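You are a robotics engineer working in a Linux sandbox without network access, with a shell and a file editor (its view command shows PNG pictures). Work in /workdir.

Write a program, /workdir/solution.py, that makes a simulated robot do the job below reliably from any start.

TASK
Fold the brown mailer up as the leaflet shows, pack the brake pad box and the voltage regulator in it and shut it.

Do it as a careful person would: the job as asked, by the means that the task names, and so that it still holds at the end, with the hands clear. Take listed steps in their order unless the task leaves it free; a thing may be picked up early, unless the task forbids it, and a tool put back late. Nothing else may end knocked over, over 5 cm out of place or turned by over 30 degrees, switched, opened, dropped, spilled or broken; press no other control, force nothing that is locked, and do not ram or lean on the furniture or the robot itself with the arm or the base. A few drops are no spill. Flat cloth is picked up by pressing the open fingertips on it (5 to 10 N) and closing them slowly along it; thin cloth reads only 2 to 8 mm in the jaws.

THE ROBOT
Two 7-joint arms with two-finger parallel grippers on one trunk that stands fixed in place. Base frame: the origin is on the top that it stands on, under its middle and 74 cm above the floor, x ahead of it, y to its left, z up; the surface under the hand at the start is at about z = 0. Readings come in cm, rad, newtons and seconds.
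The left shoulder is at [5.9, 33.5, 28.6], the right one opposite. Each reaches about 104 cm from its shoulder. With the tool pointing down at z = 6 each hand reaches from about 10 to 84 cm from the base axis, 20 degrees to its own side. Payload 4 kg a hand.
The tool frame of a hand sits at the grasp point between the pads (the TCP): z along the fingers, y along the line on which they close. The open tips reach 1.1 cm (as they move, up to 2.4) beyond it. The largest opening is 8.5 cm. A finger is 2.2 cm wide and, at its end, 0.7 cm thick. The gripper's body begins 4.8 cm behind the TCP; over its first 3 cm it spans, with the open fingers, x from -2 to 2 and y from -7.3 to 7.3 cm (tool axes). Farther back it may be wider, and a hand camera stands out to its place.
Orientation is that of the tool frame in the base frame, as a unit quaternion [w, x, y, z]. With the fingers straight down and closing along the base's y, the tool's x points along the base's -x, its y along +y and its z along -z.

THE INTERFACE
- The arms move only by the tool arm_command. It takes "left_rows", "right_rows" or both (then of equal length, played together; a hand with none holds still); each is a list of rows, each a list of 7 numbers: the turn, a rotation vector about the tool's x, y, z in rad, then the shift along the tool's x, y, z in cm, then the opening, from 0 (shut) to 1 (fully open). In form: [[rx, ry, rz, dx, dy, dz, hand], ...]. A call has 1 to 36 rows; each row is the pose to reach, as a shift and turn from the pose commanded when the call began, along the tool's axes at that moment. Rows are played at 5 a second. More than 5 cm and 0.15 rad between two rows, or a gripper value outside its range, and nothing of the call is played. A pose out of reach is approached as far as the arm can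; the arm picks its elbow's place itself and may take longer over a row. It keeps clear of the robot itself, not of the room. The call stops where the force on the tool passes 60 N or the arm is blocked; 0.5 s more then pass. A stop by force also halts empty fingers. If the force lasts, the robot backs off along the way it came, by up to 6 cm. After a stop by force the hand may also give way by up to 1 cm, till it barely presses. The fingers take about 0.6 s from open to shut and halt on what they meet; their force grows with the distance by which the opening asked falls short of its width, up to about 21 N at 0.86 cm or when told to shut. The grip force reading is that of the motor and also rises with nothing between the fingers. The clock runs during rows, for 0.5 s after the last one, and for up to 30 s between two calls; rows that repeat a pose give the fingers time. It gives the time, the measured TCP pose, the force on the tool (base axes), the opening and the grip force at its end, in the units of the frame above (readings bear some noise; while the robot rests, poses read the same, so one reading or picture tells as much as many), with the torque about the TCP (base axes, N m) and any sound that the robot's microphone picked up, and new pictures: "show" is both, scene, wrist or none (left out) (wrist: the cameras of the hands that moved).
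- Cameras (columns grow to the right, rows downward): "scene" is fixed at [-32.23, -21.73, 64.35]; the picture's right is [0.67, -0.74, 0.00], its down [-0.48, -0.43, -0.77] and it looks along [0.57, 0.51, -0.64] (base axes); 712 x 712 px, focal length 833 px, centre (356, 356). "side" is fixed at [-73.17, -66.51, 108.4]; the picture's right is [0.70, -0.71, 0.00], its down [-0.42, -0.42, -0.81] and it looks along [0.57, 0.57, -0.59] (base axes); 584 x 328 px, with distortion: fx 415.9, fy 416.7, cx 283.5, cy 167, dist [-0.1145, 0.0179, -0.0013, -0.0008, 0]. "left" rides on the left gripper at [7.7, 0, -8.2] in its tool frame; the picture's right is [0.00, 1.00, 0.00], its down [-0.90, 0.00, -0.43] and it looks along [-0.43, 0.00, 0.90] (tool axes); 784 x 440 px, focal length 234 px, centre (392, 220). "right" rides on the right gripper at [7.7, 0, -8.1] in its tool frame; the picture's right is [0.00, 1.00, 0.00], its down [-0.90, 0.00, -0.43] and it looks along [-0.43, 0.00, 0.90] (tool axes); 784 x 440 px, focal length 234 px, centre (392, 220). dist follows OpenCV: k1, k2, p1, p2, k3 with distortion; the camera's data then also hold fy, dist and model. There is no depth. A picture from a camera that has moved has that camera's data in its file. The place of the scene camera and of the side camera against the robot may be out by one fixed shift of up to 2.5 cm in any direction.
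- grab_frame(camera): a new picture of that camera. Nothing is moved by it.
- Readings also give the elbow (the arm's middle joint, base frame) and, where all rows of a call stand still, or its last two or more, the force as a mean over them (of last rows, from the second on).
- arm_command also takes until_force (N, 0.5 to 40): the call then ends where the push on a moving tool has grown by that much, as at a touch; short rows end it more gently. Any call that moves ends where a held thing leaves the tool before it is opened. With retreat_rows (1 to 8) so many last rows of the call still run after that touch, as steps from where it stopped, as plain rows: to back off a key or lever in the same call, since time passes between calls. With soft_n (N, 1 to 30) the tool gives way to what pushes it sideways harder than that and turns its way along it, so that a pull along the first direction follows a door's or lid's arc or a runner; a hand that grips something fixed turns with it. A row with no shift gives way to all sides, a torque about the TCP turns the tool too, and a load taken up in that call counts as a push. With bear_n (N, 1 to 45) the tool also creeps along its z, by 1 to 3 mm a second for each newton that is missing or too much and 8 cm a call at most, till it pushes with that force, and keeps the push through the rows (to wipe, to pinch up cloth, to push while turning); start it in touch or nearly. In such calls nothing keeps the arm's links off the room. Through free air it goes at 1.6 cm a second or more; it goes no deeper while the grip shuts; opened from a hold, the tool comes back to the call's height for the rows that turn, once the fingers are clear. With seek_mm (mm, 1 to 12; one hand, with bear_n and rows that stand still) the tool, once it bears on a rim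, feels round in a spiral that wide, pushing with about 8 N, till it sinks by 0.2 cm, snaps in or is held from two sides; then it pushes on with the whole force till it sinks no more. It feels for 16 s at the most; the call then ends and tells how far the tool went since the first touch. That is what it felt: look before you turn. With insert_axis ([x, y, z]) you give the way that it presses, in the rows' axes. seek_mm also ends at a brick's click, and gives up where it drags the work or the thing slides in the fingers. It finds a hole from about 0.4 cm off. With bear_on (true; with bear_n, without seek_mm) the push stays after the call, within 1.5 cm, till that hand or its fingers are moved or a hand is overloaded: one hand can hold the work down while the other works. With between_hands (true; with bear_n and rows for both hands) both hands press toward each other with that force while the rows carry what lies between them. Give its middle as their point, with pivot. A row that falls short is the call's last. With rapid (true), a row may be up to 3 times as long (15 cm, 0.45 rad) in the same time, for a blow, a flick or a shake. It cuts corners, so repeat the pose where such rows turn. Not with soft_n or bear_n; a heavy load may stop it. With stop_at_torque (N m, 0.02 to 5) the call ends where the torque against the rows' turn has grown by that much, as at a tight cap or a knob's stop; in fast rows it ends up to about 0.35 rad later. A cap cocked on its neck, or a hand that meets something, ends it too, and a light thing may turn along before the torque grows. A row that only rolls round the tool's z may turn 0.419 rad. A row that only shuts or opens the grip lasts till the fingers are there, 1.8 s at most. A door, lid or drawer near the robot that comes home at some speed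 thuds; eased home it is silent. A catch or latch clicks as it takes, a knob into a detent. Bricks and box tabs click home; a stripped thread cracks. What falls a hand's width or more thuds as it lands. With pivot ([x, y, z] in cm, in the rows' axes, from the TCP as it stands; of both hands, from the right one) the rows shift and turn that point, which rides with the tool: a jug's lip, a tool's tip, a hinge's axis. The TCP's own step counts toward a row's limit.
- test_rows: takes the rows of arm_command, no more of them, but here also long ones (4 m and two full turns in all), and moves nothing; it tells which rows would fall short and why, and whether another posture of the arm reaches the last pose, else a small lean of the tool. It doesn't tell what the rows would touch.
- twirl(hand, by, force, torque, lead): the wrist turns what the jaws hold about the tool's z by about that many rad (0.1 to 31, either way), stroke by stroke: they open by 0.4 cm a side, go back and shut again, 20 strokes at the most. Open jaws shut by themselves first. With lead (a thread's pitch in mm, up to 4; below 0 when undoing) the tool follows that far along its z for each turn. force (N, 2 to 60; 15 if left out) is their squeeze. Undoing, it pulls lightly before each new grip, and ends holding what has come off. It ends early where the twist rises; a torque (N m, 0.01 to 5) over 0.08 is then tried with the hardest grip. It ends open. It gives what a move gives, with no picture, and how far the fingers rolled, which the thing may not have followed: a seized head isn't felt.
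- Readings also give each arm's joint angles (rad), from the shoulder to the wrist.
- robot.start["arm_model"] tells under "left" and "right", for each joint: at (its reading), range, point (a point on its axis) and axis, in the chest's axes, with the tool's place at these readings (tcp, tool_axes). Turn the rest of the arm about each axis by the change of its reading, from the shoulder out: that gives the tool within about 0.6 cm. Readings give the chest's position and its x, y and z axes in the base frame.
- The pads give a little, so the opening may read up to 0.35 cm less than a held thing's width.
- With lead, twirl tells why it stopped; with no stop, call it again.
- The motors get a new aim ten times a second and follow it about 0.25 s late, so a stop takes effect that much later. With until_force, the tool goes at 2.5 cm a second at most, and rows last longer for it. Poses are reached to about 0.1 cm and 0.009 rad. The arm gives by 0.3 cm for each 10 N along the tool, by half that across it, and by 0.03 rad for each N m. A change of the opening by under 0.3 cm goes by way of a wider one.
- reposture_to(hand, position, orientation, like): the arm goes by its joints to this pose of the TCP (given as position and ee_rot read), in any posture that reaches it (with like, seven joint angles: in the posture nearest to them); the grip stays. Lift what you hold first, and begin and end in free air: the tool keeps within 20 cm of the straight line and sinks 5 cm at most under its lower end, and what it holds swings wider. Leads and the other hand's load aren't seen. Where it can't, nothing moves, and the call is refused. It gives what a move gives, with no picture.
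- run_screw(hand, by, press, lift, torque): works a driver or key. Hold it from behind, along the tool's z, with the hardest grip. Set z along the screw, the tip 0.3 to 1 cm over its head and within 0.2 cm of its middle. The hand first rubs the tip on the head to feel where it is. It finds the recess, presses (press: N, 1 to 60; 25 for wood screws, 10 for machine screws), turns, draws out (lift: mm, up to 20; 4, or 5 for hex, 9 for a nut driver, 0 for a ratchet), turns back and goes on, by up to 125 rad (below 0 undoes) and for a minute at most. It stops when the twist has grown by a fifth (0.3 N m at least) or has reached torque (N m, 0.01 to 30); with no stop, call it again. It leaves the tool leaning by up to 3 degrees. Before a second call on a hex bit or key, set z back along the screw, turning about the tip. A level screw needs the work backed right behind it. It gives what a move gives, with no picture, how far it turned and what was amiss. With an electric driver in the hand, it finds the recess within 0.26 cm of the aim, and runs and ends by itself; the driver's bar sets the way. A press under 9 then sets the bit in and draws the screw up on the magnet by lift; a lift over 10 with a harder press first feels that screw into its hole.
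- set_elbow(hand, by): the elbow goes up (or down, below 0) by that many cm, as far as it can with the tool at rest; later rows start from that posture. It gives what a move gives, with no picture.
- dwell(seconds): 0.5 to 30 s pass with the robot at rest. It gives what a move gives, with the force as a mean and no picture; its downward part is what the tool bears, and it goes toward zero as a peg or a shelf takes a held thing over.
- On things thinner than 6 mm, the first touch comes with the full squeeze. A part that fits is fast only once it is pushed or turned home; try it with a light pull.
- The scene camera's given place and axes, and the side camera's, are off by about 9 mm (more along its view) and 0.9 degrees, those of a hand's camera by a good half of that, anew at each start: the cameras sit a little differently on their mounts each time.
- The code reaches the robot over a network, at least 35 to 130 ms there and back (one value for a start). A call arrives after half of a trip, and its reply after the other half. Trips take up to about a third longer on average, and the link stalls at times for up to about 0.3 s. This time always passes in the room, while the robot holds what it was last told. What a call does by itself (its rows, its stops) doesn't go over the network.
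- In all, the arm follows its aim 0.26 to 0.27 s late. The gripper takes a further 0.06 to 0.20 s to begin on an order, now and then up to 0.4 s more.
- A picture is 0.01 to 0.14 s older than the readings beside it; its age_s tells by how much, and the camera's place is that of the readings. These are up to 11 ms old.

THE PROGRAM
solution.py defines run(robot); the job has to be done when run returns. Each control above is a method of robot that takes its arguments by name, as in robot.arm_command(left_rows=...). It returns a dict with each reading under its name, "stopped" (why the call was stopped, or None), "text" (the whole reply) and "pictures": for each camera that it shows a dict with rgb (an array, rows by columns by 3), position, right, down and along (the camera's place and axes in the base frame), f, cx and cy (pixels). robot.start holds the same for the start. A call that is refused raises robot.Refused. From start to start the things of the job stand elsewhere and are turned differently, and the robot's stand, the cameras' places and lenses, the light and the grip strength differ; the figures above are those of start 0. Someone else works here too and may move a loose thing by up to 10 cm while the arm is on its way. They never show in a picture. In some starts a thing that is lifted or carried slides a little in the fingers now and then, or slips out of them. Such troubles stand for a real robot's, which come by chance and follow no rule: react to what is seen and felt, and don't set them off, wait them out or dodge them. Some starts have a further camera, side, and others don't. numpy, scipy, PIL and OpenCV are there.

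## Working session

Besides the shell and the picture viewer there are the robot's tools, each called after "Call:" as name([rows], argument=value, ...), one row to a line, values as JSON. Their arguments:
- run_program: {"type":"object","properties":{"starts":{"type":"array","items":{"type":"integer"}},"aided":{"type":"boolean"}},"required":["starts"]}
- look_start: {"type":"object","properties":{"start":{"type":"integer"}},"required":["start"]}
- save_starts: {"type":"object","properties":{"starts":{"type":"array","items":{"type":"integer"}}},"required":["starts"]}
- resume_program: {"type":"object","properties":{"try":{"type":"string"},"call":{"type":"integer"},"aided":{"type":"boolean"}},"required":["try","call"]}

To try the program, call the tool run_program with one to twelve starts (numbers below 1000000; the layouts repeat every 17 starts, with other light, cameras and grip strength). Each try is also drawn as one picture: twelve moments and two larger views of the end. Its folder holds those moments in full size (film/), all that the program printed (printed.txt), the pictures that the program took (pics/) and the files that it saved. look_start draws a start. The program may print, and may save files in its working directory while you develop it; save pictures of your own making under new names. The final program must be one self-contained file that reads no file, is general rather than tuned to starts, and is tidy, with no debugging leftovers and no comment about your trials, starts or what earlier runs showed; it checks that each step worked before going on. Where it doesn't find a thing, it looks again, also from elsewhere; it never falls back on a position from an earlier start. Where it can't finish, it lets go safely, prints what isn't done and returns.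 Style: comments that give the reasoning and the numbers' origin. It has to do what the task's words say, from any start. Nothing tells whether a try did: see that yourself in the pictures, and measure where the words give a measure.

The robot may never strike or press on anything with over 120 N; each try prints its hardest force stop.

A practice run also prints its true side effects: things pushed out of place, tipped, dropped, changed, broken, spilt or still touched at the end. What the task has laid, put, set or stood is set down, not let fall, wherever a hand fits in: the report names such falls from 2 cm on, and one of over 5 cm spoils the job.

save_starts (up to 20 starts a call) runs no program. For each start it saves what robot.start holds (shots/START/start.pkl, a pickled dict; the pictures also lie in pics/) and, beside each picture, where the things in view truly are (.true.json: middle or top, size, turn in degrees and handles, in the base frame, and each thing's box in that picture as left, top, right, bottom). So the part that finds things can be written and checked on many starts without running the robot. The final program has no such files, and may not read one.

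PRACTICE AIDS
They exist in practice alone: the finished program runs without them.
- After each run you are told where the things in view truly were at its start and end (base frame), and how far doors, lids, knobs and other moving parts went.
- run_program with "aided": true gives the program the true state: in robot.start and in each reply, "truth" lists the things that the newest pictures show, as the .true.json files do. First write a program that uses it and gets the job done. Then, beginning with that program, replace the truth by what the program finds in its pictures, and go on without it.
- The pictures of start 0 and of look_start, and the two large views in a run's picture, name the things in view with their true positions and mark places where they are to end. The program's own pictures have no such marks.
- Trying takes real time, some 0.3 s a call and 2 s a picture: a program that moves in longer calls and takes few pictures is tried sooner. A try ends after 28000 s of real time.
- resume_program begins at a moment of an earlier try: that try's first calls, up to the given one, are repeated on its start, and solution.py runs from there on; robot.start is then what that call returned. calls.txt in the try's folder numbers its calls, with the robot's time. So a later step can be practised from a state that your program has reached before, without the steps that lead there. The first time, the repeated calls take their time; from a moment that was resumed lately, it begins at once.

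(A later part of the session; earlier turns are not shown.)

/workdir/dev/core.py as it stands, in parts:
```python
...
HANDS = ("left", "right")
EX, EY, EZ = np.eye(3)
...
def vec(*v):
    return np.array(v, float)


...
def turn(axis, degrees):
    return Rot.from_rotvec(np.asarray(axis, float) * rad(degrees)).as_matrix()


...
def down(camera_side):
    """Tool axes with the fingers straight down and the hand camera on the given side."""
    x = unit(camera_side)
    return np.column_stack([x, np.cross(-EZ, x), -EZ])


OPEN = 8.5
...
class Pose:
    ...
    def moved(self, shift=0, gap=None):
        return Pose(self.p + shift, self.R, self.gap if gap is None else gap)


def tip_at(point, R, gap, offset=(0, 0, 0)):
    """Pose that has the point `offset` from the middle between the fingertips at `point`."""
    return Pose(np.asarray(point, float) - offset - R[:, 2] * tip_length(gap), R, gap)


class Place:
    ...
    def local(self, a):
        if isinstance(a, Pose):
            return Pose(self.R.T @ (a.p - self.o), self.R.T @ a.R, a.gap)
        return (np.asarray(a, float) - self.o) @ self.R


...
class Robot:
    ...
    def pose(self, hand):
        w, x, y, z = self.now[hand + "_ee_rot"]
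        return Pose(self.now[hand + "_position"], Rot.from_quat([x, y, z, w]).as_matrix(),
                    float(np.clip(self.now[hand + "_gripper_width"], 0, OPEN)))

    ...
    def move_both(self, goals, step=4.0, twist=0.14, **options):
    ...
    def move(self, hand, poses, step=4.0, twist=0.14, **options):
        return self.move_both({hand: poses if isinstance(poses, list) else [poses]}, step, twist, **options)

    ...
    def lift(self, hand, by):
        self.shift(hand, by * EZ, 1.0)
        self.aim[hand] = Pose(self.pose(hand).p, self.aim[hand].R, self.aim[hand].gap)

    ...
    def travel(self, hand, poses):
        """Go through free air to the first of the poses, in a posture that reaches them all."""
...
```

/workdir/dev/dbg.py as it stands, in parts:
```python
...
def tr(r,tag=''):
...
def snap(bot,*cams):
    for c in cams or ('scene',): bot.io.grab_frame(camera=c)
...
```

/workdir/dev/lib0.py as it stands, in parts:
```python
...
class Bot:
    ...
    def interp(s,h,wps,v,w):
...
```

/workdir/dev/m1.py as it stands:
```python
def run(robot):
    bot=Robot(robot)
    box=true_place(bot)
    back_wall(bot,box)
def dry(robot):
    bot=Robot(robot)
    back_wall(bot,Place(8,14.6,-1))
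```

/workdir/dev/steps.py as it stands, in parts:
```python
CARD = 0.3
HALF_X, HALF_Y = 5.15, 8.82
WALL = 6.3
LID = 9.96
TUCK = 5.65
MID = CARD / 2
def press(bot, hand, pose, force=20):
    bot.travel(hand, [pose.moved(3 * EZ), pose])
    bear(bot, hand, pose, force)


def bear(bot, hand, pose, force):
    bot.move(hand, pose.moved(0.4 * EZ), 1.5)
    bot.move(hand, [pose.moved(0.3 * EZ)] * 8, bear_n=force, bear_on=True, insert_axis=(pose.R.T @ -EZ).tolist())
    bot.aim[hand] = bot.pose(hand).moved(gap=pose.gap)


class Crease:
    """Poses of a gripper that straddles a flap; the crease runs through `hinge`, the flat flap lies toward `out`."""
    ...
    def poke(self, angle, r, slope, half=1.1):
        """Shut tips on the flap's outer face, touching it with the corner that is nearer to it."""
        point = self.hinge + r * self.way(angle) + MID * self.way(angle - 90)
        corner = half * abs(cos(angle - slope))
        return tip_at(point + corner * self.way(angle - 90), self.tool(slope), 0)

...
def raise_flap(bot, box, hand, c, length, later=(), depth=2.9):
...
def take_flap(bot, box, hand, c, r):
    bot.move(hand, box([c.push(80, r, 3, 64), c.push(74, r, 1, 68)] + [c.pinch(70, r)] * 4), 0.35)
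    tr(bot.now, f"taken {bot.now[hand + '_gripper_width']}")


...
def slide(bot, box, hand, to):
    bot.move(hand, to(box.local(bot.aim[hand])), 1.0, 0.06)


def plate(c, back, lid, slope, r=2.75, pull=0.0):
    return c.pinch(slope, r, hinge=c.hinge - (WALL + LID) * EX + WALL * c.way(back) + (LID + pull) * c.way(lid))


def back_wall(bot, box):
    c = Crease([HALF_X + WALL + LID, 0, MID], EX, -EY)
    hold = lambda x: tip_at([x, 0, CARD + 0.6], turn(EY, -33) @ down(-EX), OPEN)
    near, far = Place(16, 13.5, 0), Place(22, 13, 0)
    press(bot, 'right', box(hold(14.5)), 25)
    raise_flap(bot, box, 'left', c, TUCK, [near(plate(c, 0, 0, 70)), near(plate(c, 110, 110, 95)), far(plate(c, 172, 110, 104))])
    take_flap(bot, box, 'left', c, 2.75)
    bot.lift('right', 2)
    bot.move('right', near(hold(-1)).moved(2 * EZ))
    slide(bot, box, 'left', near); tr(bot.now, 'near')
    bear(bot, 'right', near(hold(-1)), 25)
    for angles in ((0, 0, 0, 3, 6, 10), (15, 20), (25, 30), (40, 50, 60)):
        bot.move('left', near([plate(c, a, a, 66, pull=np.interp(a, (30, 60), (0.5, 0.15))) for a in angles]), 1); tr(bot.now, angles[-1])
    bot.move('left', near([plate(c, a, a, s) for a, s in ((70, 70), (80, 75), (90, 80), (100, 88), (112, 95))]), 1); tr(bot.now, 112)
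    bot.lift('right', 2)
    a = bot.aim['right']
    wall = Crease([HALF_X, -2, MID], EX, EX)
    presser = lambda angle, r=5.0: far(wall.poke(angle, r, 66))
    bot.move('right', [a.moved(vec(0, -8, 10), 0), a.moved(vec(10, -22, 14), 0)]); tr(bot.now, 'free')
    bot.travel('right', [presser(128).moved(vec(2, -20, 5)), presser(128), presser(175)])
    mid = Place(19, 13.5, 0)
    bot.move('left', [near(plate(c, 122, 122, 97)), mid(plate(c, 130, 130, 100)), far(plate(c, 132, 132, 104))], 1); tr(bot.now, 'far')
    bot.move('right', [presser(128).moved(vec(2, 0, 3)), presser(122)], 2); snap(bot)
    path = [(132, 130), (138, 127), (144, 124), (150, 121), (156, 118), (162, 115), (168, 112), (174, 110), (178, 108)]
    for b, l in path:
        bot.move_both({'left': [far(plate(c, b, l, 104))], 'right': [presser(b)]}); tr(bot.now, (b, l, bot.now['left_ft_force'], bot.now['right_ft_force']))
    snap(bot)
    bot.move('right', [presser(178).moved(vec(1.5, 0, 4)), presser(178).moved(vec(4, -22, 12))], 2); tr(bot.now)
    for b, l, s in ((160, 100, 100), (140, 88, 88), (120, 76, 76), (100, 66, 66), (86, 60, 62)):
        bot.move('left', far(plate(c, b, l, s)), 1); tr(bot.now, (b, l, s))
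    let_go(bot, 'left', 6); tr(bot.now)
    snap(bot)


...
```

```bash
cd /workdir/dev; python3 - <<'E'
s=open('steps.py').read()
a=s.index("def back_wall"); b=s.index("    path = [(132, 130)")
s=s[:a]+'''def back_wall(bot, box):
    c = Crease([HALF_X + WALL + LID, 0, MID], EX, -EY)
    hold = lambda x: tip_at([x, 0, CARD + 0.6], turn(EY, -33) @ down(-EX), OPEN)
    near, far = Place(10, 14, 0), Place(26, 14, 0)
    press(bot, 'right', box(hold(14.5)), 25)
    raise_flap(bot, box, 'left', c, TUCK, [near(plate(c, 0, 0, 70)), near(plate(c, 70, 70, 72)), far(plate(c, 110, 110, 95)), far(plate(c, 172, 110, 104))])
    take_flap(bot, box, 'left', c, 2.75)
    bot.lift('right', 2)
    bot.move('right', near(hold(-1)).moved(2 * EZ))
    slide(bot, box, 'left', near); tr(bot.now, 'near')
    bear(bot, 'right', near(hold(-1)), 25)
    pressed = bot.pose('right')
    bot.move('left', near([plate(c, a, a, max(66, a), pull=np.interp(a, (30, 60), (0.5, 0.1))) for a in (0, 0, 0, 3, 6, *range(10, 75, 5))]), 1); tr(bot.now, 70)
    bot.lift('right', 0.9); tr(bot.now, bot.pose('right').p - pressed.p)
    bot.move('right', pressed.moved(0.25 * EZ, OPEN))
    bot.move_both({h: [far(near.local(bot.aim[h]))] for h in HANDS}, 1.0); tr(bot.now, 'far')
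    bear(bot, 'right', far(hold(-1)), 20); tr(bot.now, 'far')
    bot.move('left', far([plate(c, a, a, s) for a, s in ((80, 75), (90, 80), (100, 88), (112, 95))]), 1); tr(bot.now, 112)
    bot.lift('right', 2)
    a = bot.aim['right']
    wall = Crease([HALF_X, -2, MID], EX, EX)
    presser = lambda angle, r=5.0: far(wall.poke(angle, r, 66))
    bot.move('right', [a.moved(vec(0, -22, 0), OPEN), a.moved(vec(4, -26, 6), 0)]); tr(bot.now, 'free')
    bot.travel('right', [presser(128).moved(vec(1, -22, 5)), presser(128), presser(175)])
    bot.move('left', far([plate(c, 122, 122, 99), plate(c, 132, 132, 104)]), 1); tr(bot.now, 'over')
    bot.move('right', [presser(128).moved(vec(1, 0, 3)), presser(122)], 2); snap(bot)
'''+s[b:]
open('steps.py','w').write(s)
E
./B m1.py; python3 mock.py
```

```text
17 back_wall:355<dry:400 | right robot -0.36 forearm/mast[ 8. 14.  4.]
19 bear:265<back_wall:357<dry:400 | right robot -0.37 forearm/mast[ 8. 14.  3.]
20 bear:266<back_wall:357<dry:400 | right robot -0.60 forearm/mast[ 8. 14.  2.]
22 lift:192<back_wall:360<dry:400 | right robot -0.61 forearm/mast[ 8. 14.  3.]
23 back_wall:361<dry:400 | right robot -0.64 forearm/mast[ 8. 14.  2.]
24 back_wall:362<dry:400 | right robot -0.05 forearm/mast[ 9. 14.  2.]
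29 back_wall:369<dry:400 | right robot 1.91 vision/bracket[24.  3.  4.]; right IK -2.13 [1.5 0.4 0.2 2.5 1.6 0.5 0.3][ 28. -12.  10.]
30 park:198<travel:205<back_wall:370 | right IK -0.21 [1.5 0.3 0.2 2.5 1.3 0.5 0.7][ 28. -12.  14.]
calls 54 time 110
```

```bash
cd /workdir/dev; ls -la; cat core.py
```

```text
total 92
drwxr-xr-x 2 agent agent 4096 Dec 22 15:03 .
drwxr-xr-x 8 agent agent 4096 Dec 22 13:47 ..
-rwxr-xr-x 1 agent agent  115 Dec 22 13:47 B
-rwxr-xr-x 1 agent agent  160 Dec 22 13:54 L
-rwxr-xr-x 1 agent agent  128 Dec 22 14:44 LS
-rwxr-xr-x 1 agent agent  825 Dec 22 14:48 V
-rw-r--r-- 1 agent agent 9072 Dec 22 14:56 core.py
-rw-r--r-- 1 agent agent 2505 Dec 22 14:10 dbg.py
-rw-r--r-- 1 agent agent  571 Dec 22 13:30 e1.py
-rw-r--r-- 1 agent agent 1041 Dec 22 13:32 e2.py
-rw-r--r-- 1 agent agent  870 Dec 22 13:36 e3.py
-rw-r--r-- 1 agent agent 1768 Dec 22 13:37 e4.py
-rw-r--r-- 1 agent agent 2546 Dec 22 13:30 lib0.py
-rw-r--r-- 1 agent agent  157 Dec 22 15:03 m1.py
-rw-r--r-- 1 agent agent  463 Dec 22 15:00 m2.py
-rw-r--r-- 1 agent agent 5020 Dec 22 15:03 mock.py
-rw-r--r-- 1 agent agent  536 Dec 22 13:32 poses.npy
-rw-r--r-- 1 agent agent 6562 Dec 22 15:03 steps.py
import numpy as np
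from scipy.spatial.transform import Rotation as Rot

HANDS = ("left", "right")
EX, EY, EZ = np.eye(3)
rad = np.radians


def vec(*v):
    return np.array(v, float)


def unit(v):
    return np.asarray(v, float) / np.linalg.norm(v)


def turn(axis, degrees):
    return Rot.from_rotvec(np.asarray(axis, float) * rad(degrees)).as_matrix()


def rotvec(R):
    return Rot.from_matrix(R).as_rotvec()


def sin(degrees):
    return np.sin(rad(degrees))


def cos(degrees):
    return np.cos(rad(degrees))


def down(camera_side):
    """Tool axes with the fingers straight down and the hand camera on the given side."""
    x = unit(camera_side)
    return np.column_stack([x, np.cross(-EZ, x), -EZ])


OPEN = 8.5
PARK = {"left": vec(34, 48, 24), "right": vec(30, -12, 24)}


def tip_length(gap):
    return np.sqrt(5.715 ** 2 - (gap / 2 - 0.62) ** 2) - 3.29


class Pose:
    def __init__(self, p, R, gap):
        self.p, self.R, self.gap = np.asarray(p, float), R, gap

    def moved(self, shift=0, gap=None):
        return Pose(self.p + shift, self.R, self.gap if gap is None else gap)


def tip_at(point, R, gap, offset=(0, 0, 0)):
    """Pose that has the point `offset` from the middle between the fingertips at `point`."""
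    return Pose(np.asarray(point, float) - offset - R[:, 2] * tip_length(gap), R, gap)


class Place:
    def __init__(self, x, y, yaw):
        self.x, self.y, self.yaw = x, y, yaw
        self.o, self.R = vec(x, y, 0), turn(EZ, yaw)

    def __call__(self, a):
        if isinstance(a, Pose):
            return Pose(self.o + self.R @ a.p, self.R @ a.R, a.gap)
        if isinstance(a, list):
            return [self(b) for b in a]
        return self.o + np.asarray(a, float) @ self.R.T

    def local(self, a):
        if isinstance(a, Pose):
            return Pose(self.R.T @ (a.p - self.o), self.R.T @ a.R, a.gap)
        return (np.asarray(a, float) - self.o) @ self.R


def between(start, poses, step=4.0, twist=0.14):
    out = []
    for end in poses:
        v = rotvec(start.R.T @ end.R)
        n = int(np.ceil(max(1, np.linalg.norm(end.p - start.p) / step, np.linalg.norm(v) / twist,
                            abs(end.gap - start.gap) / min(2.5, 2 * step))))
        for t in np.arange(1, n + 1) / n:
            out.append(Pose(start.p + t * (end.p - start.p), start.R @ Rot.from_rotvec(t * v).as_matrix(),
                            start.gap + t * (end.gap - start.gap)))
        start = end
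    return out


class Arm:
    def __init__(self, model, chest):
        self.at, self.limits = np.array(model["at"]), np.array(model["range"])
        self.points = np.array(model["point"]) + chest
        self.axes = np.array([unit(a) for a in model["axis"]])
        self.tcp = np.array(model["tcp"]) + chest
        self.tool = Rot.from_matrix(np.array(model["tool_axes"]).T).as_matrix()
        self.K = np.array([np.cross(np.eye(3), a) for a in self.axes])

    def forward(self, q):
        """q: (n, 7)"""
        n = len(q)
        R, t = np.tile(np.eye(3), (n, 1, 1)), np.zeros((n, 3))
        points, axes = np.empty((n, 7, 3)), np.empty((n, 7, 3))
        for j, K in enumerate(self.K):
            points[:, j], axes[:, j] = R @ self.points[j] + t, R @ self.axes[j]
            a = (q[:, j] - self.at[j])[:, None, None]
            R = R @ (np.eye(3) + np.sin(a) * K + (1 - np.cos(a)) * (K @ K))
            t = points[:, j] - R @ self.points[j]
        return R @ self.tcp + t, R @ self.tool, points, axes

    def solve(self, q, p, R, rounds):
        lo, hi = self.limits.T
        for _ in range(rounds):
            at, axes_now, points, axes = self.forward(q)
            miss = np.hstack([(p - at) / 30, rotvec(R @ axes_now.transpose(0, 2, 1))])
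            J = np.concatenate([np.cross(axes, at[:, None] - points) / 30, axes], 2).transpose(0, 2, 1)
            inverse = J.transpose(0, 2, 1) @ np.linalg.inv(J @ J.transpose(0, 2, 1) + 1e-4 * np.eye(6))
            wish = 0.3 * (np.maximum(0, lo + 0.4 - q) - np.maximum(0, q - hi + 0.4))
            wish[:, 2] -= 0.05 * q[:, 2]
            dq = (inverse @ (miss[..., None] - J @ wish[..., None]))[..., 0] + wish
            q = np.clip(q + dq / np.maximum(1, np.abs(dq).max(1, keepdims=True) / 0.4), lo, hi)
        return q, np.linalg.norm(miss, axis=1)

    def postures(self, poses):
        """Joint paths along the poses, from several windings of the wrist, with their room to the limits."""
        path = [poses[0]] + between(poses[0], poses[1:], 3.0, 0.15)
        w = path[0].p - 31 * path[0].R[:, 2] - self.points[1]
        q1 = np.arctan2(w[1], w[0]) * self.axes[0, 2]
        q = np.array([[q1, 0.5, 0, 1.9, a, b, c] for a in (-1.8, 0, 1.8) for b in (-0.7, 0.7) for c in (-2.2, 0, 2.2)])
        q, miss = self.solve(q, path[0].p, path[0].R, 40)
        track, room = [], np.full(len(q), 1.0)
        for pose in path:
            q, miss = self.solve(q, pose.p, pose.R, 4)
            gap = np.minimum(q - self.limits[:, 0], self.limits[:, 1] - q) * [1, 1, 1, 3, 1, 1, 1]
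            room = np.minimum(room, gap.min(1) - 20 * miss)
            track.append(q)
        return np.array(track).transpose(1, 0, 2), room


class Robot:
    def __init__(self, robot):
        self.io, self.now = robot, robot.start
        self.arm = {h: Arm(robot.start["arm_model"][h], robot.start["chest position"]) for h in HANDS}
        self.aim = {h: self.pose(h) for h in HANDS}
        for h in HANDS:
            if self.now[h + "_finger_force"] > 8:
                self.aim[h].gap = 0

    def pose(self, hand):
        w, x, y, z = self.now[hand + "_ee_rot"]
        return Pose(self.now[hand + "_position"], Rot.from_quat([x, y, z, w]).as_matrix(),
                    float(np.clip(self.now[hand + "_gripper_width"], 0, OPEN)))

    def joints(self, hand):
        return np.array(self.now[hand + "_joint angles"])

    def rows(self, hand, path):
        a = self.aim[hand]
        return [[*map(float, rotvec(a.R.T @ b.R)), *map(float, a.R.T @ (b.p - a.p)),
                 float(np.clip(b.gap / OPEN, 0, 1))] for b in path]

    def move_both(self, goals, step=4.0, twist=0.14, **options):
        paths = {h: between(self.aim[h], g, step, twist) for h, g in goals.items()}
        n = max(map(len, paths.values()))
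        for i in range(0, n, 36):
            parts = {h: (p + [p[-1]] * n)[i:min(n, i + 36)] for h, p in paths.items()}
            self.now = self.io.arm_command(**{h + "_rows": self.rows(h, p) for h, p in parts.items()}, **options)
            for h, part in parts.items():
                got = self.pose(h)
                trace(self, h, part[-1])
                if self.now["stopped"]:
                    fine = between(self.aim[h], part, 0.03)
                    self.aim[h] = min(fine, key=lambda a: np.linalg.norm(a.p - got.p) + 5 * np.linalg.norm(a.R - got.R))
                    if np.linalg.norm(self.aim[h].p - got.p) > 0.3:
                        self.aim[h] = got.moved(gap=self.aim[h].gap)
                elif np.linalg.norm(part[-1].p - got.p) > 0.25 and np.linalg.norm(self.now[h + "_ft_force"]) < 2:
                    self.aim[h] = Pose(got.p, part[-1].R, part[-1].gap)
                else:
                    self.aim[h] = part[-1]
            if self.now["stopped"]:
                return False
        return True

    def move(self, hand, poses, step=4.0, twist=0.14, **options):
        return self.move_both({hand: poses if isinstance(poses, list) else [poses]}, step, twist, **options)

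    def shift(self, hand, by, step=4.0, gap=None, **options):
        return self.move(hand, self.aim[hand].moved(by, gap), step, **options)

    def lift(self, hand, by):
        self.shift(hand, by * EZ, 1.0)
        self.aim[hand] = Pose(self.pose(hand).p, self.aim[hand].R, self.aim[hand].gap)

    def park(self, hand, gap=None):
        a = self.aim[hand]
        up = a.moved(EZ * max(0, PARK[hand][2] - a.p[2]))
        self.move(hand, [up, Pose(PARK[hand], a.R, a.gap if gap is None else gap)])

    def travel(self, hand, poses):
        """Go through free air to the first of the poses, in a posture that reaches them all."""
        arm, first = self.arm[hand], poses[0]
        over = first.moved(EZ * max(0, PARK[hand][2] - first.p[2]))
        home = Pose(PARK[hand], first.R, first.gap)
        self.park(hand, first.gap)
        track, room = arm.postures([home, over] + poses)
        q = self.joints(hand)
        cost = (-np.minimum(room, 0.35) + 0.01 * np.abs(track[:, 0] - q).sum(1)
                + 0.01 * np.abs(np.diff(track, axis=1)).sum((1, 2)) + 0.1 * np.abs(track[:, :, 2]).max(1))
        best = np.argmin(cost)
        print("travel", hand, "room", room[best].round(2), track[best, 0].round(1), track[best, -1].round(1))
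        x, y, z, w = Rot.from_matrix(over.R).as_quat()
        self.now = self.io.reposture_to(hand=hand, position=home.p.tolist(), orientation=[w, x, y, z],
                                        like=track[best, 0].tolist())
        self.aim[hand] = home
        trace(self, hand, home)
        return self.move(hand, [over, first])
```

```bash
cd /workdir/dev; cat steps.py; cat m1.py; cat dbg.py; cat B L LS V
```

```text
CARD = 0.3
HALF_X, HALF_Y = 5.15, 8.82
WALL = 6.3
LID = 9.96
TUCK = 5.65
MID = CARD / 2


def press(bot, hand, pose, force=20):
    bot.travel(hand, [pose.moved(3 * EZ), pose])
    bear(bot, hand, pose, force)


def bear(bot, hand, pose, force):
    bot.move(hand, pose.moved(0.4 * EZ), 1.5)
    bot.move(hand, [pose.moved(0.3 * EZ)] * 8, bear_n=force, bear_on=True, insert_axis=(pose.R.T @ -EZ).tolist())
    bot.aim[hand] = bot.pose(hand).moved(gap=pose.gap)


class Crease:
    """Poses of a gripper that straddles a flap; the crease runs through `hinge`, the flat flap lies toward `out`."""

    def __init__(self, hinge, out, camera):
        self.hinge, self.out = np.asarray(hinge, float), out
        self.axis = np.cross(out, EZ)
        self.R = down(camera)

    def way(self, angle):
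        return cos(angle) * self.out + sin(angle) * EZ

    def tool(self, slope):
        return turn(self.axis, slope - 90) @ self.R

    def push(self, angle, r, gap=5.0, slope=84, lift=0.0):
        point = self.hinge + r * self.way(angle) + MID * self.way(angle - 90) + lift * EZ
        return tip_at(point, self.tool(slope), gap, gap / 2 * self.way(slope - 90))

    def poke(self, angle, r, slope, half=1.1):
        """Shut tips on the flap's outer face, touching it with the corner that is nearer to it."""
        point = self.hinge + r * self.way(angle) + MID * self.way(angle - 90)
        corner = half * abs(cos(angle - slope))
        return tip_at(point + corner * self.way(angle - 90), self.tool(slope), 0)

    def pinch(self, slope, r, gap=0.0, hinge=None):
        hinge = self.hinge if hinge is None else hinge
        return tip_at(hinge + r * self.way(slope), self.tool(slope), 0).moved(gap=gap)


def raise_flap(bot, box, hand, c, length, later=(), depth=2.9):
    start = c.push(0, length + 0.9, lift=0.08)
    bot.travel(hand, box([start.moved(2.5 * EZ), start, c.push(70, length, slope=64)]) + list(later))
    bot.move(hand, box(start.moved(0.5 * EZ)), 1)
    bot.move(hand, box(start.moved(-0.5 * EZ)), 0.1, until_force=3)
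    z = (bot.aim[hand].p - box(start).p)[2] + 0.08
    bot.move(hand, box([c.push(0, length + 0.8, lift=z), c.push(0, length - 1.2, lift=z)]), 0.15, until_force=4)
    off = (box.local(bot.aim[hand]).p - c.push(0, length).p) @ c.out
    print('edge', round(off, 2), 'z', round(z, 2))
    c.hinge = c.hinge + off * c.out
    r = length - 0.65
    bot.move(hand, box([c.push(0, r, lift=z)] * 7), 0.2)
    bot.move(hand, box([c.push(a, r, lift=z) for a in (2, 4, 7, 10, 14, 19, 25)]), 1); tr(bot.now, 25)
    bot.move(hand, box([c.push(35, r, slope=78), c.push(45, r, slope=70), c.push(56, r - 0.2, slope=64),
                        c.push(72, r - 0.5, slope=64), c.push(80, length - depth, slope=64)]), 0.6)
    tr(bot.now, 'raised')


def take_flap(bot, box, hand, c, r):
    bot.move(hand, box([c.push(80, r, 3, 64), c.push(74, r, 1, 68)] + [c.pinch(70, r)] * 4), 0.35)
    tr(bot.now, f"taken {bot.now[hand + '_gripper_width']}")


def shut(bot, hand, pose):
    """Shut the fingers on card at `pose`."""
    bot.move(hand, [pose.moved(gap=bot.aim[hand].gap), pose.moved(gap=0.8)] + [pose.moved(gap=0)] * 3, 0.8)


def grip(bot, hand, pose, later=(), gap=4.5):
    g = pose.moved(gap=gap)
    bot.travel(hand, [g.moved(-5 * g.R[:, 2]), g] + list(later))
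    shut(bot, hand, pose)


def let_go(bot, hand, gap=4.0):
    a = bot.aim[hand].moved(gap=gap)
    bot.move(hand, [a, a, a, a.moved(-5 * a.R[:, 2])], 1.5)
    bot.park(hand)


def slide(bot, box, hand, to):
    bot.move(hand, to(box.local(bot.aim[hand])), 1.0, 0.06)


def plate(c, back, lid, slope, r=2.75, pull=0.0):
    return c.pinch(slope, r, hinge=c.hinge - (WALL + LID) * EX + WALL * c.way(back) + (LID + pull) * c.way(lid))


def back_wall(bot, box):
    c = Crease([HALF_X + WALL + LID, 0, MID], EX, -EY)
    hold = lambda x: tip_at([x, 0, CARD + 0.6], turn(EY, -33) @ down(-EX), OPEN)
    near, far = Place(10, 14, 0), Place(26, 14, 0)
    press(bot, 'right', box(hold(14.5)), 25)
    raise_flap(bot, box, 'left', c, TUCK, [near(plate(c, 0, 0, 70)), near(plate(c, 70, 70, 72)), far(plate(c, 110, 110, 95)), far(plate(c, 172, 110, 104))])
    take_flap(bot, box, 'left', c, 2.75)
    bot.lift('right', 2)
    bot.move('right', near(hold(-1)).moved(2 * EZ))
    slide(bot, box, 'left', near); tr(bot.now, 'near')
    bear(bot, 'right', near(hold(-1)), 25)
    pressed = bot.pose('right')
    bot.move('left', near([plate(c, a, a, max(66, a), pull=np.interp(a, (30, 60), (0.5, 0.1))) for a in (0, 0, 0, 3, 6, *range(10, 75, 5))]), 1); tr(bot.now, 70)
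    bot.lift('right', 0.9); tr(bot.now, bot.pose('right').p - pressed.p)
    bot.move('right', pressed.moved(0.25 * EZ, OPEN))
    bot.move_both({h: [far(near.local(bot.aim[h]))] for h in HANDS}, 1.0); tr(bot.now, 'far')
    bear(bot, 'right', far(hold(-1)), 20); tr(bot.now, 'far')
    bot.move('left', far([plate(c, a, a, s) for a, s in ((80, 75), (90, 80), (100, 88), (112, 95))]), 1); tr(bot.now, 112)
    bot.lift('right', 2)
    a = bot.aim['right']
    wall = Crease([HALF_X, -2, MID], EX, EX)
    presser = lambda angle, r=5.0: far(wall.poke(angle, r, 66))
    bot.move('right', [a.moved(vec(0, -22, 0), OPEN), a.moved(vec(4, -26, 6), 0)]); tr(bot.now, 'free')
    bot.travel('right', [presser(128).moved(vec(1, -22, 5)), presser(128), presser(175)])
    bot.move('left', far([plate(c, 122, 122, 99), plate(c, 132, 132, 104)]), 1); tr(bot.now, 'over')
    bot.move('right', [presser(128).moved(vec(1, 0, 3)), presser(122)], 2); snap(bot)
    path = [(132, 130), (138, 127), (144, 124), (150, 121), (156, 118), (162, 115), (168, 112), (174, 110), (178, 108)]
    for b, l in path:
        bot.move_both({'left': [far(plate(c, b, l, 104))], 'right': [presser(b)]}); tr(bot.now, (b, l, bot.now['left_ft_force'], bot.now['right_ft_force']))
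    snap(bot)
    bot.move('right', [presser(178).moved(vec(1.5, 0, 4)), presser(178).moved(vec(4, -22, 12))], 2); tr(bot.now)
    for b, l, s in ((160, 100, 100), (140, 88, 88), (120, 76, 76), (100, 66, 66), (86, 60, 62)):
        bot.move('left', far(plate(c, b, l, s)), 1); tr(bot.now, (b, l, s))
    let_go(bot, 'left', 6); tr(bot.now)
    snap(bot)


def item_pose(x, y, yaw, z=0.35, gap=OPEN):
    return Pose([x, y, z + tip_length(4.5)], down([cos(yaw), sin(yaw), 0]), gap)


def carry(bot, hand, a, b):
    bot.travel(hand, [a.moved(4 * EZ), a, b])
    bot.move(hand, [a] + [a.moved(gap=0)] * 3, 1.5)
    b = b.moved(gap=0)
    bot.move(hand, [a.moved(8 * EZ, 0), b.moved(8 * EZ), b.moved(EZ), b.moved(.05 * EZ)], 2.5)
    let_go(bot, hand, 7)
def run(robot):
    bot=Robot(robot)
    box=true_place(bot)
    back_wall(bot,box)
def dry(robot):
    bot=Robot(robot)
    back_wall(bot,Place(8,14.6,-1))
import builtins
_LOG=open('log.txt','w')
def print(*a): builtins.print(*a,file=_LOG,flush=True)
SHORT={'front wall':'F','back wall':'B','lid':'L','tuck flap':'T','left front ear':'lFe','right front ear':'rFe','left back ear':'lBe','right back ear':'rBe','left outer wall':'lO','left wall top':'lT','left inner wall':'lI','right outer wall':'rO','right wall top':'rT','right inner wall':'rI','left lid wing':'lW','right lid wing':'rW'}
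PIV={'front wall':(-5.14,0),'back wall':(5.16,0),'left outer wall':(0.02,8.82),'right outer wall':(0.02,-8.82)}
def tr(r,tag=''):
    if 'truth' not in r: return None
    T={t['name']:t for t in r['truth']}
    ang={v:T['brown mailer '+k]['now'] for k,v in SHORT.items() if 'brown mailer '+k in T}
    m=T.get('brown mailer'); pose=None
    if m:
        c=np.array(m['centre'][:2]); y0=np.radians(m['yaw']+90); z=np.exp(1j*y0)*30
        for k,q in PIV.items():
            if 'brown mailer '+k in T:
                d=np.array(T['brown mailer '+k]['pivot'][:2])-c; z+=complex(*d)*complex(*q).conjugate()
        pose=np.array([c[0],c[1],np.angle(z)])
    print('TR',tag,r.get('time'),(m['centre'],round(float(np.degrees(pose[2])),1),m['tilt']) if m else None,' '.join(f'{k}={v:.0f}' for k,v in ang.items()), [l for l in r['text'].split('\n') if 'sound' in l or 'heard' in l])
    return pose
def trace(bot,h,want):
    got=bot.pose(h); n=bot.now; o='left' if h=='right' else 'right'
    print(' go',h[0],n['time'],np.round(got.p,1),'err',(got.p-want.p).round(2),round(np.linalg.norm(rotvec(want.R.T@got.R)),3),'F',n[h+'_ft_force'],'w',n[h+'_gripper_width'],'other',(bot.pose(o).p-bot.aim[o].p).round(1),np.round(n[o+'_ft_force']),'q',np.round(n[h+'_joint angles'],1), (n['stopped'] or '')[:90],[l for l in n['text'].split('\n') if not l.startswith(('left_','right_','time','chest','left joints allow','right joints allow','stopped'))] or '')
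def true_place(bot,tag=''):
    p=tr(bot.now,tag)
    return None if p is None else Place(p[0],p[1],np.degrees(p[2]))
def snap(bot,*cams):
    for c in cams or ('scene',): bot.io.grab_frame(camera=c)
def true_item(bot,name,near):
    for src in (bot.now,bot.io.start):
        for t in src.get('truth',[]):
            if t['name']==name: return t['centre'][0],t['centre'][1],near+(t['yaw']-near+90)%180-90
def slow(bot,hand,poses,step=1):
    for i,p in enumerate(poses):
        bot.move(hand,[p,p,p,p],step); tr(bot.now,f"{i} F{np.round(bot.now[hand+'_ft_force'],1)} M{bot.now[hand+'_torque']} {bot.now['stopped'] or ''}")
#!/bin/bash
cd /workdir/dev; cat core.py dbg.py steps.py $1 > ../solution.py; python3 -m py_compile ../solution.py
#!/bin/bash
cd /workdir/runs; d=$(ls -d * | sort -n | tail -${1:-1} | head -1); echo $d; cat $d/log.txt | sed -E 's/ [a-zA-Z]+=-?0\b//g; s/ \[\]$//; s/  +/ /g'
#!/bin/bash
/workdir/dev/L $1 | grep -E "^[^ ]|reach|limit|blocked|sound|heard" | grep -v "^travel.*room 0.[3-9]" | cut -c1-380
#!/usr/bin/env python3
# V [run-back] spec... : montage of pics (index from the end, e.g. p1 = last picture) or film (f3) into /tmp/v.png
import sys,glob
from PIL import Image
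a=sys.argv[1:]; n=1
if a and a[0].isdigit(): n=int(a.pop(0))
d=sorted(glob.glob('/workdir/runs/*'))[-n]
P=sorted(glob.glob(d+'/pics/*.png')); F=sorted(glob.glob(d+'/film/*.png'))
fs=[P[-int(s[1:])] if s[0]=='p' else F[int(s[1:])] if s[0]=='f' else d+'/'+s[1:] for s in a]
print([f.split('runs/')[1] for f in fs])
ims=[Image.open(f).convert('RGB') for f in fs]
w=max(i.size[0] for i in ims); k=1 if len(ims)==1 else 2 if len(ims)<=6 else 3
hs=[max(i.size[1] for i in ims[j:j+k]) for j in range(0,len(ims),k)]
c=Image.new('RGB',(k*w,sum(hs)))
for i,m in enumerate(ims): c.paste(m,(i%k*w,sum(hs[:i//k])))
c.thumbnail((1400,1100)); c.save('/tmp/v.png')
```

```bash
cd /workdir/dev; cat mock.py; ls /workdir; ls /workdir/* | head -80
```

```text
"""Offline dry run of ../solution.py: IK room and clearances."""
import sys,pickle,inspect,os,numpy as np
from scipy.spatial.transform import Rotation as Rot
from scipy.spatial.distance import cdist
os.chdir('/tmp')
G={}; exec(compile(open('/workdir/solution.py').read(),'solution.py','exec'),G)
Pose,Arm,between,tip_length=G['Pose'],G['Arm'],G['between'],G['tip_length']
def hand(g):
    S=[]; t=tip_length(g)
    def seg(n,a,b,r,k):
        for p in np.linspace(a,b,k): S.append((n,p[0],p[1],-p[2],r))
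    for s in (1,-1):
        for x in (-.7,.7):
            seg('finger',(x,s*(g/2+.4),-t+.4),(x,s*(g/2+.8),-t+3.4),.42,5)
            seg('link',(x,s*(g/2+2.3),-t+4),(x,s*(5.4+.13*g),6+.13*g),.85,5)
            seg('link',(1.7*x,s*(g/2+.8),-t+4.8),(1.7*x,s*1.3,7.5),.75,4)
            seg('link',(x,s*(5.4+.13*g),6+.13*g),(x,s*3.2,8),.85,3)
        seg('vision',(5,s*3,15.4),(6.7,s*3.1,15.4),1.5,2); seg('vision',(5,s,15.4),(6.7,s,15.4),1.5,2)
        seg('block',(-4.3,s*.9,8.6),(-4.3,s*.9,11.4),1.15,3)
    seg('camera',(8.6,0,9.4),(8.6,0,9.4),1.9,1); seg('camera',(4,0,11.5),(7,0,10.3),.9,3)
    seg('body',(0,0,11),(0,0,27),3.9,7)
    return [s[0] for s in S],np.array([s[1:] for s in S])
class Mock:
    class Refused(Exception): pass
    def __init__(s,n,foot=38.9):
        s.start=pickle.load(open(f'/workdir/shots/{n}/start.pkl','rb')); s.foot=foot; st=s.start
        s.arm={h:Arm(st['arm_model'][h],st['chest position']) for h in ('left','right')}
        s.q={h:np.array(st[h+'_joint angles']) for h in s.arm}; s.p={}; s.t=0; s.calls=0
        for h in s.arm:
            w,x,y,z=st[h+'_ee_rot']; s.p[h]=Pose(st[h+'_position'],Rot.from_quat([x,y,z,w]).as_matrix(),8.5)
        F=[('mastfoot',(0,0,z),5.5) for z in (3,6,9)]+[('bracket',(x,0,14),3.5) for x in (-8,-4,0,3.5)]+[('mast',p,2.6) for p in np.linspace((-3,0,16),(-17,0,75),20)]
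        F+=[('base',(6,y,z),4.7) for y in (33.3,-33.3) for z in range(2,30,3)]
        s.fn=[f[0] for f in F]; s.F=np.array([[*f[1],f[2]] for f in F]); s.worst={}
    def body(s,h):
        n,S=hand(s.p[h].gap); S[:,:3]=S[:,:3]@s.p[h].R.T+s.p[h].p
        P=s.arm[h].forward(s.q[h][None])[2][0]
        A=np.c_[np.linspace(P[5],P[3],8),np.full(8,4.8)]
        return n+['forearm']*8,np.vstack([S,A])
    def note(s,k,d,lim,txt=''):
        if d<lim and d<s.worst.get(k,(99,))[0]: s.worst[k]=(d,txt)
    def check(s,moved):
        B={h:s.body(h) for h in s.arm}
        (a,A),(b,C)=B['left'],B['right']
        D=cdist(A[:,:3],C[:,:3])-A[:,3:]-C[:,3]; i,j=np.unravel_index(D.argmin(),D.shape); s.note('hands',D[i,j],1.5,a[i]+'/'+b[j])
        for h in moved:
            n,A=B[h]; k=np.array([x!='finger' for x in n]); at=str(s.p[h].p.round())
            z=np.where(k,A[:,2]-A[:,3],9); s.note(h+' table',z.min(),1.3,n[z.argmin()]+at)
            d=np.where((A[:,2]-A[:,3]<27)&(A[:,1]>-14)&(A[:,1]<44),(s.foot-A[:,0])*.883+A[:,2]*.469-A[:,3],9); s.note(h+' leaflet',d.min(),.7,n[d.argmin()]+at)
            D=cdist(A[:,:3],s.F[:,:3])-A[:,3:]-s.F[:,3]; i,j=np.unravel_index(D.argmin(),D.shape); s.note(h+' robot',D[i,j],2,n[i]+'/'+s.fn[j]+at)
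    def reply(s,stopped=None):
        s.calls+=1
        if s.worst:
            st=[f'{f.function}:{f.lineno}' for f in inspect.stack() if f.filename=='solution.py' and f.function not in('move','move_both','shift')]
            print(s.calls,'<'.join(st[:3]),'|','; '.join(f'{k} {v[0]:.2f} {v[1]}' for k,v in s.worst.items())); s.worst={}
        r=dict(s.start,stopped=stopped,time=round(s.t,1),text='')
        for h in s.arm:
            x,y,z,w=Rot.from_matrix(s.p[h].R).as_quat()
            r.update({h+'_position':s.p[h].p.tolist(),h+'_ee_rot':[w,x,y,z],h+'_gripper_width':max(.27,s.p[h].gap),h+'_joint angles':s.q[h].tolist(),h+'_ft_force':[0,0,0]})
        return r
    def arm_command(s,left_rows=None,right_rows=None,until_force=None,bear_n=None,**o):
        rows={h:r for h,r in (('left',left_rows),('right',right_rows)) if r}; a=dict(s.p); n=len(next(iter(rows.values())))
        if until_force: n=(n+1)//2
        for i in range(n):
            for h,R in rows.items():
                r=R[i]; p=s.p[h]=Pose(a[h].p+a[h].R@r[3:6],a[h].R@Rot.from_rotvec(r[:3]).as_matrix(),r[6]*8.5)
                q,miss=s.arm[h].solve(s.q[h][None],p.p,p.R,4); s.q[h]=q[0]; L=s.arm[h].limits
                s.note(h+' IK',(np.minimum(q[0]-L[:,0],L[:,1]-q[0])*[1,1,1,3,1,1,1]).min()-20*miss[0],.12,str(q[0].round(1))+str(p.p.round()))
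            s.check(rows); s.t+=.2
        s.t+=.7
        return s.reply('force changed' if until_force else None)
    def reposture_to(s,hand,position,orientation,like):
        w,x,y,z=orientation; s.p[hand]=Pose(position,Rot.from_quat([x,y,z,w]).as_matrix(),s.p[hand].gap); s.q[hand]=np.array(like); s.check([hand]); s.t+=5
        return s.reply()
    def grab_frame(s,camera): return s.reply()
    def dwell(s,seconds): return s.reply()
G['MOCK']=True
m=Mock(int(sys.argv[1]) if len(sys.argv)>1 else 7)
G['trace']=lambda *a:None
G['dry'](m); print('calls',m.calls,'time',round(m.t))
__pycache__
dev
pics
runs
shots
solution.py
start0
/workdir/solution.py

/workdir/__pycache__:
solution.cpython-313.pyc

/workdir/dev:
B
L
LS
V
core.py
dbg.py
e1.py
e2.py
e3.py
e4.py
lib0.py
m1.py
m2.py
mock.py
poses.npy
steps.py

/workdir/pics:

/workdir/runs:
002_start1
003_start1
004_start1
005_start6
006_start6
007_start6
008_start6
009_start6
010_start6
011_start6
012_start7
013_start7
014_start7
015_start7
016_start7
017_start7
018_start7
019_start7
020_start7
021_start7
022_start7
023_start7
024_start7

/workdir/shots:
0
1
10
11
12
13
14
15
16
2
3
4
5
6
7
8
9

/workdir/start0:
pics
```

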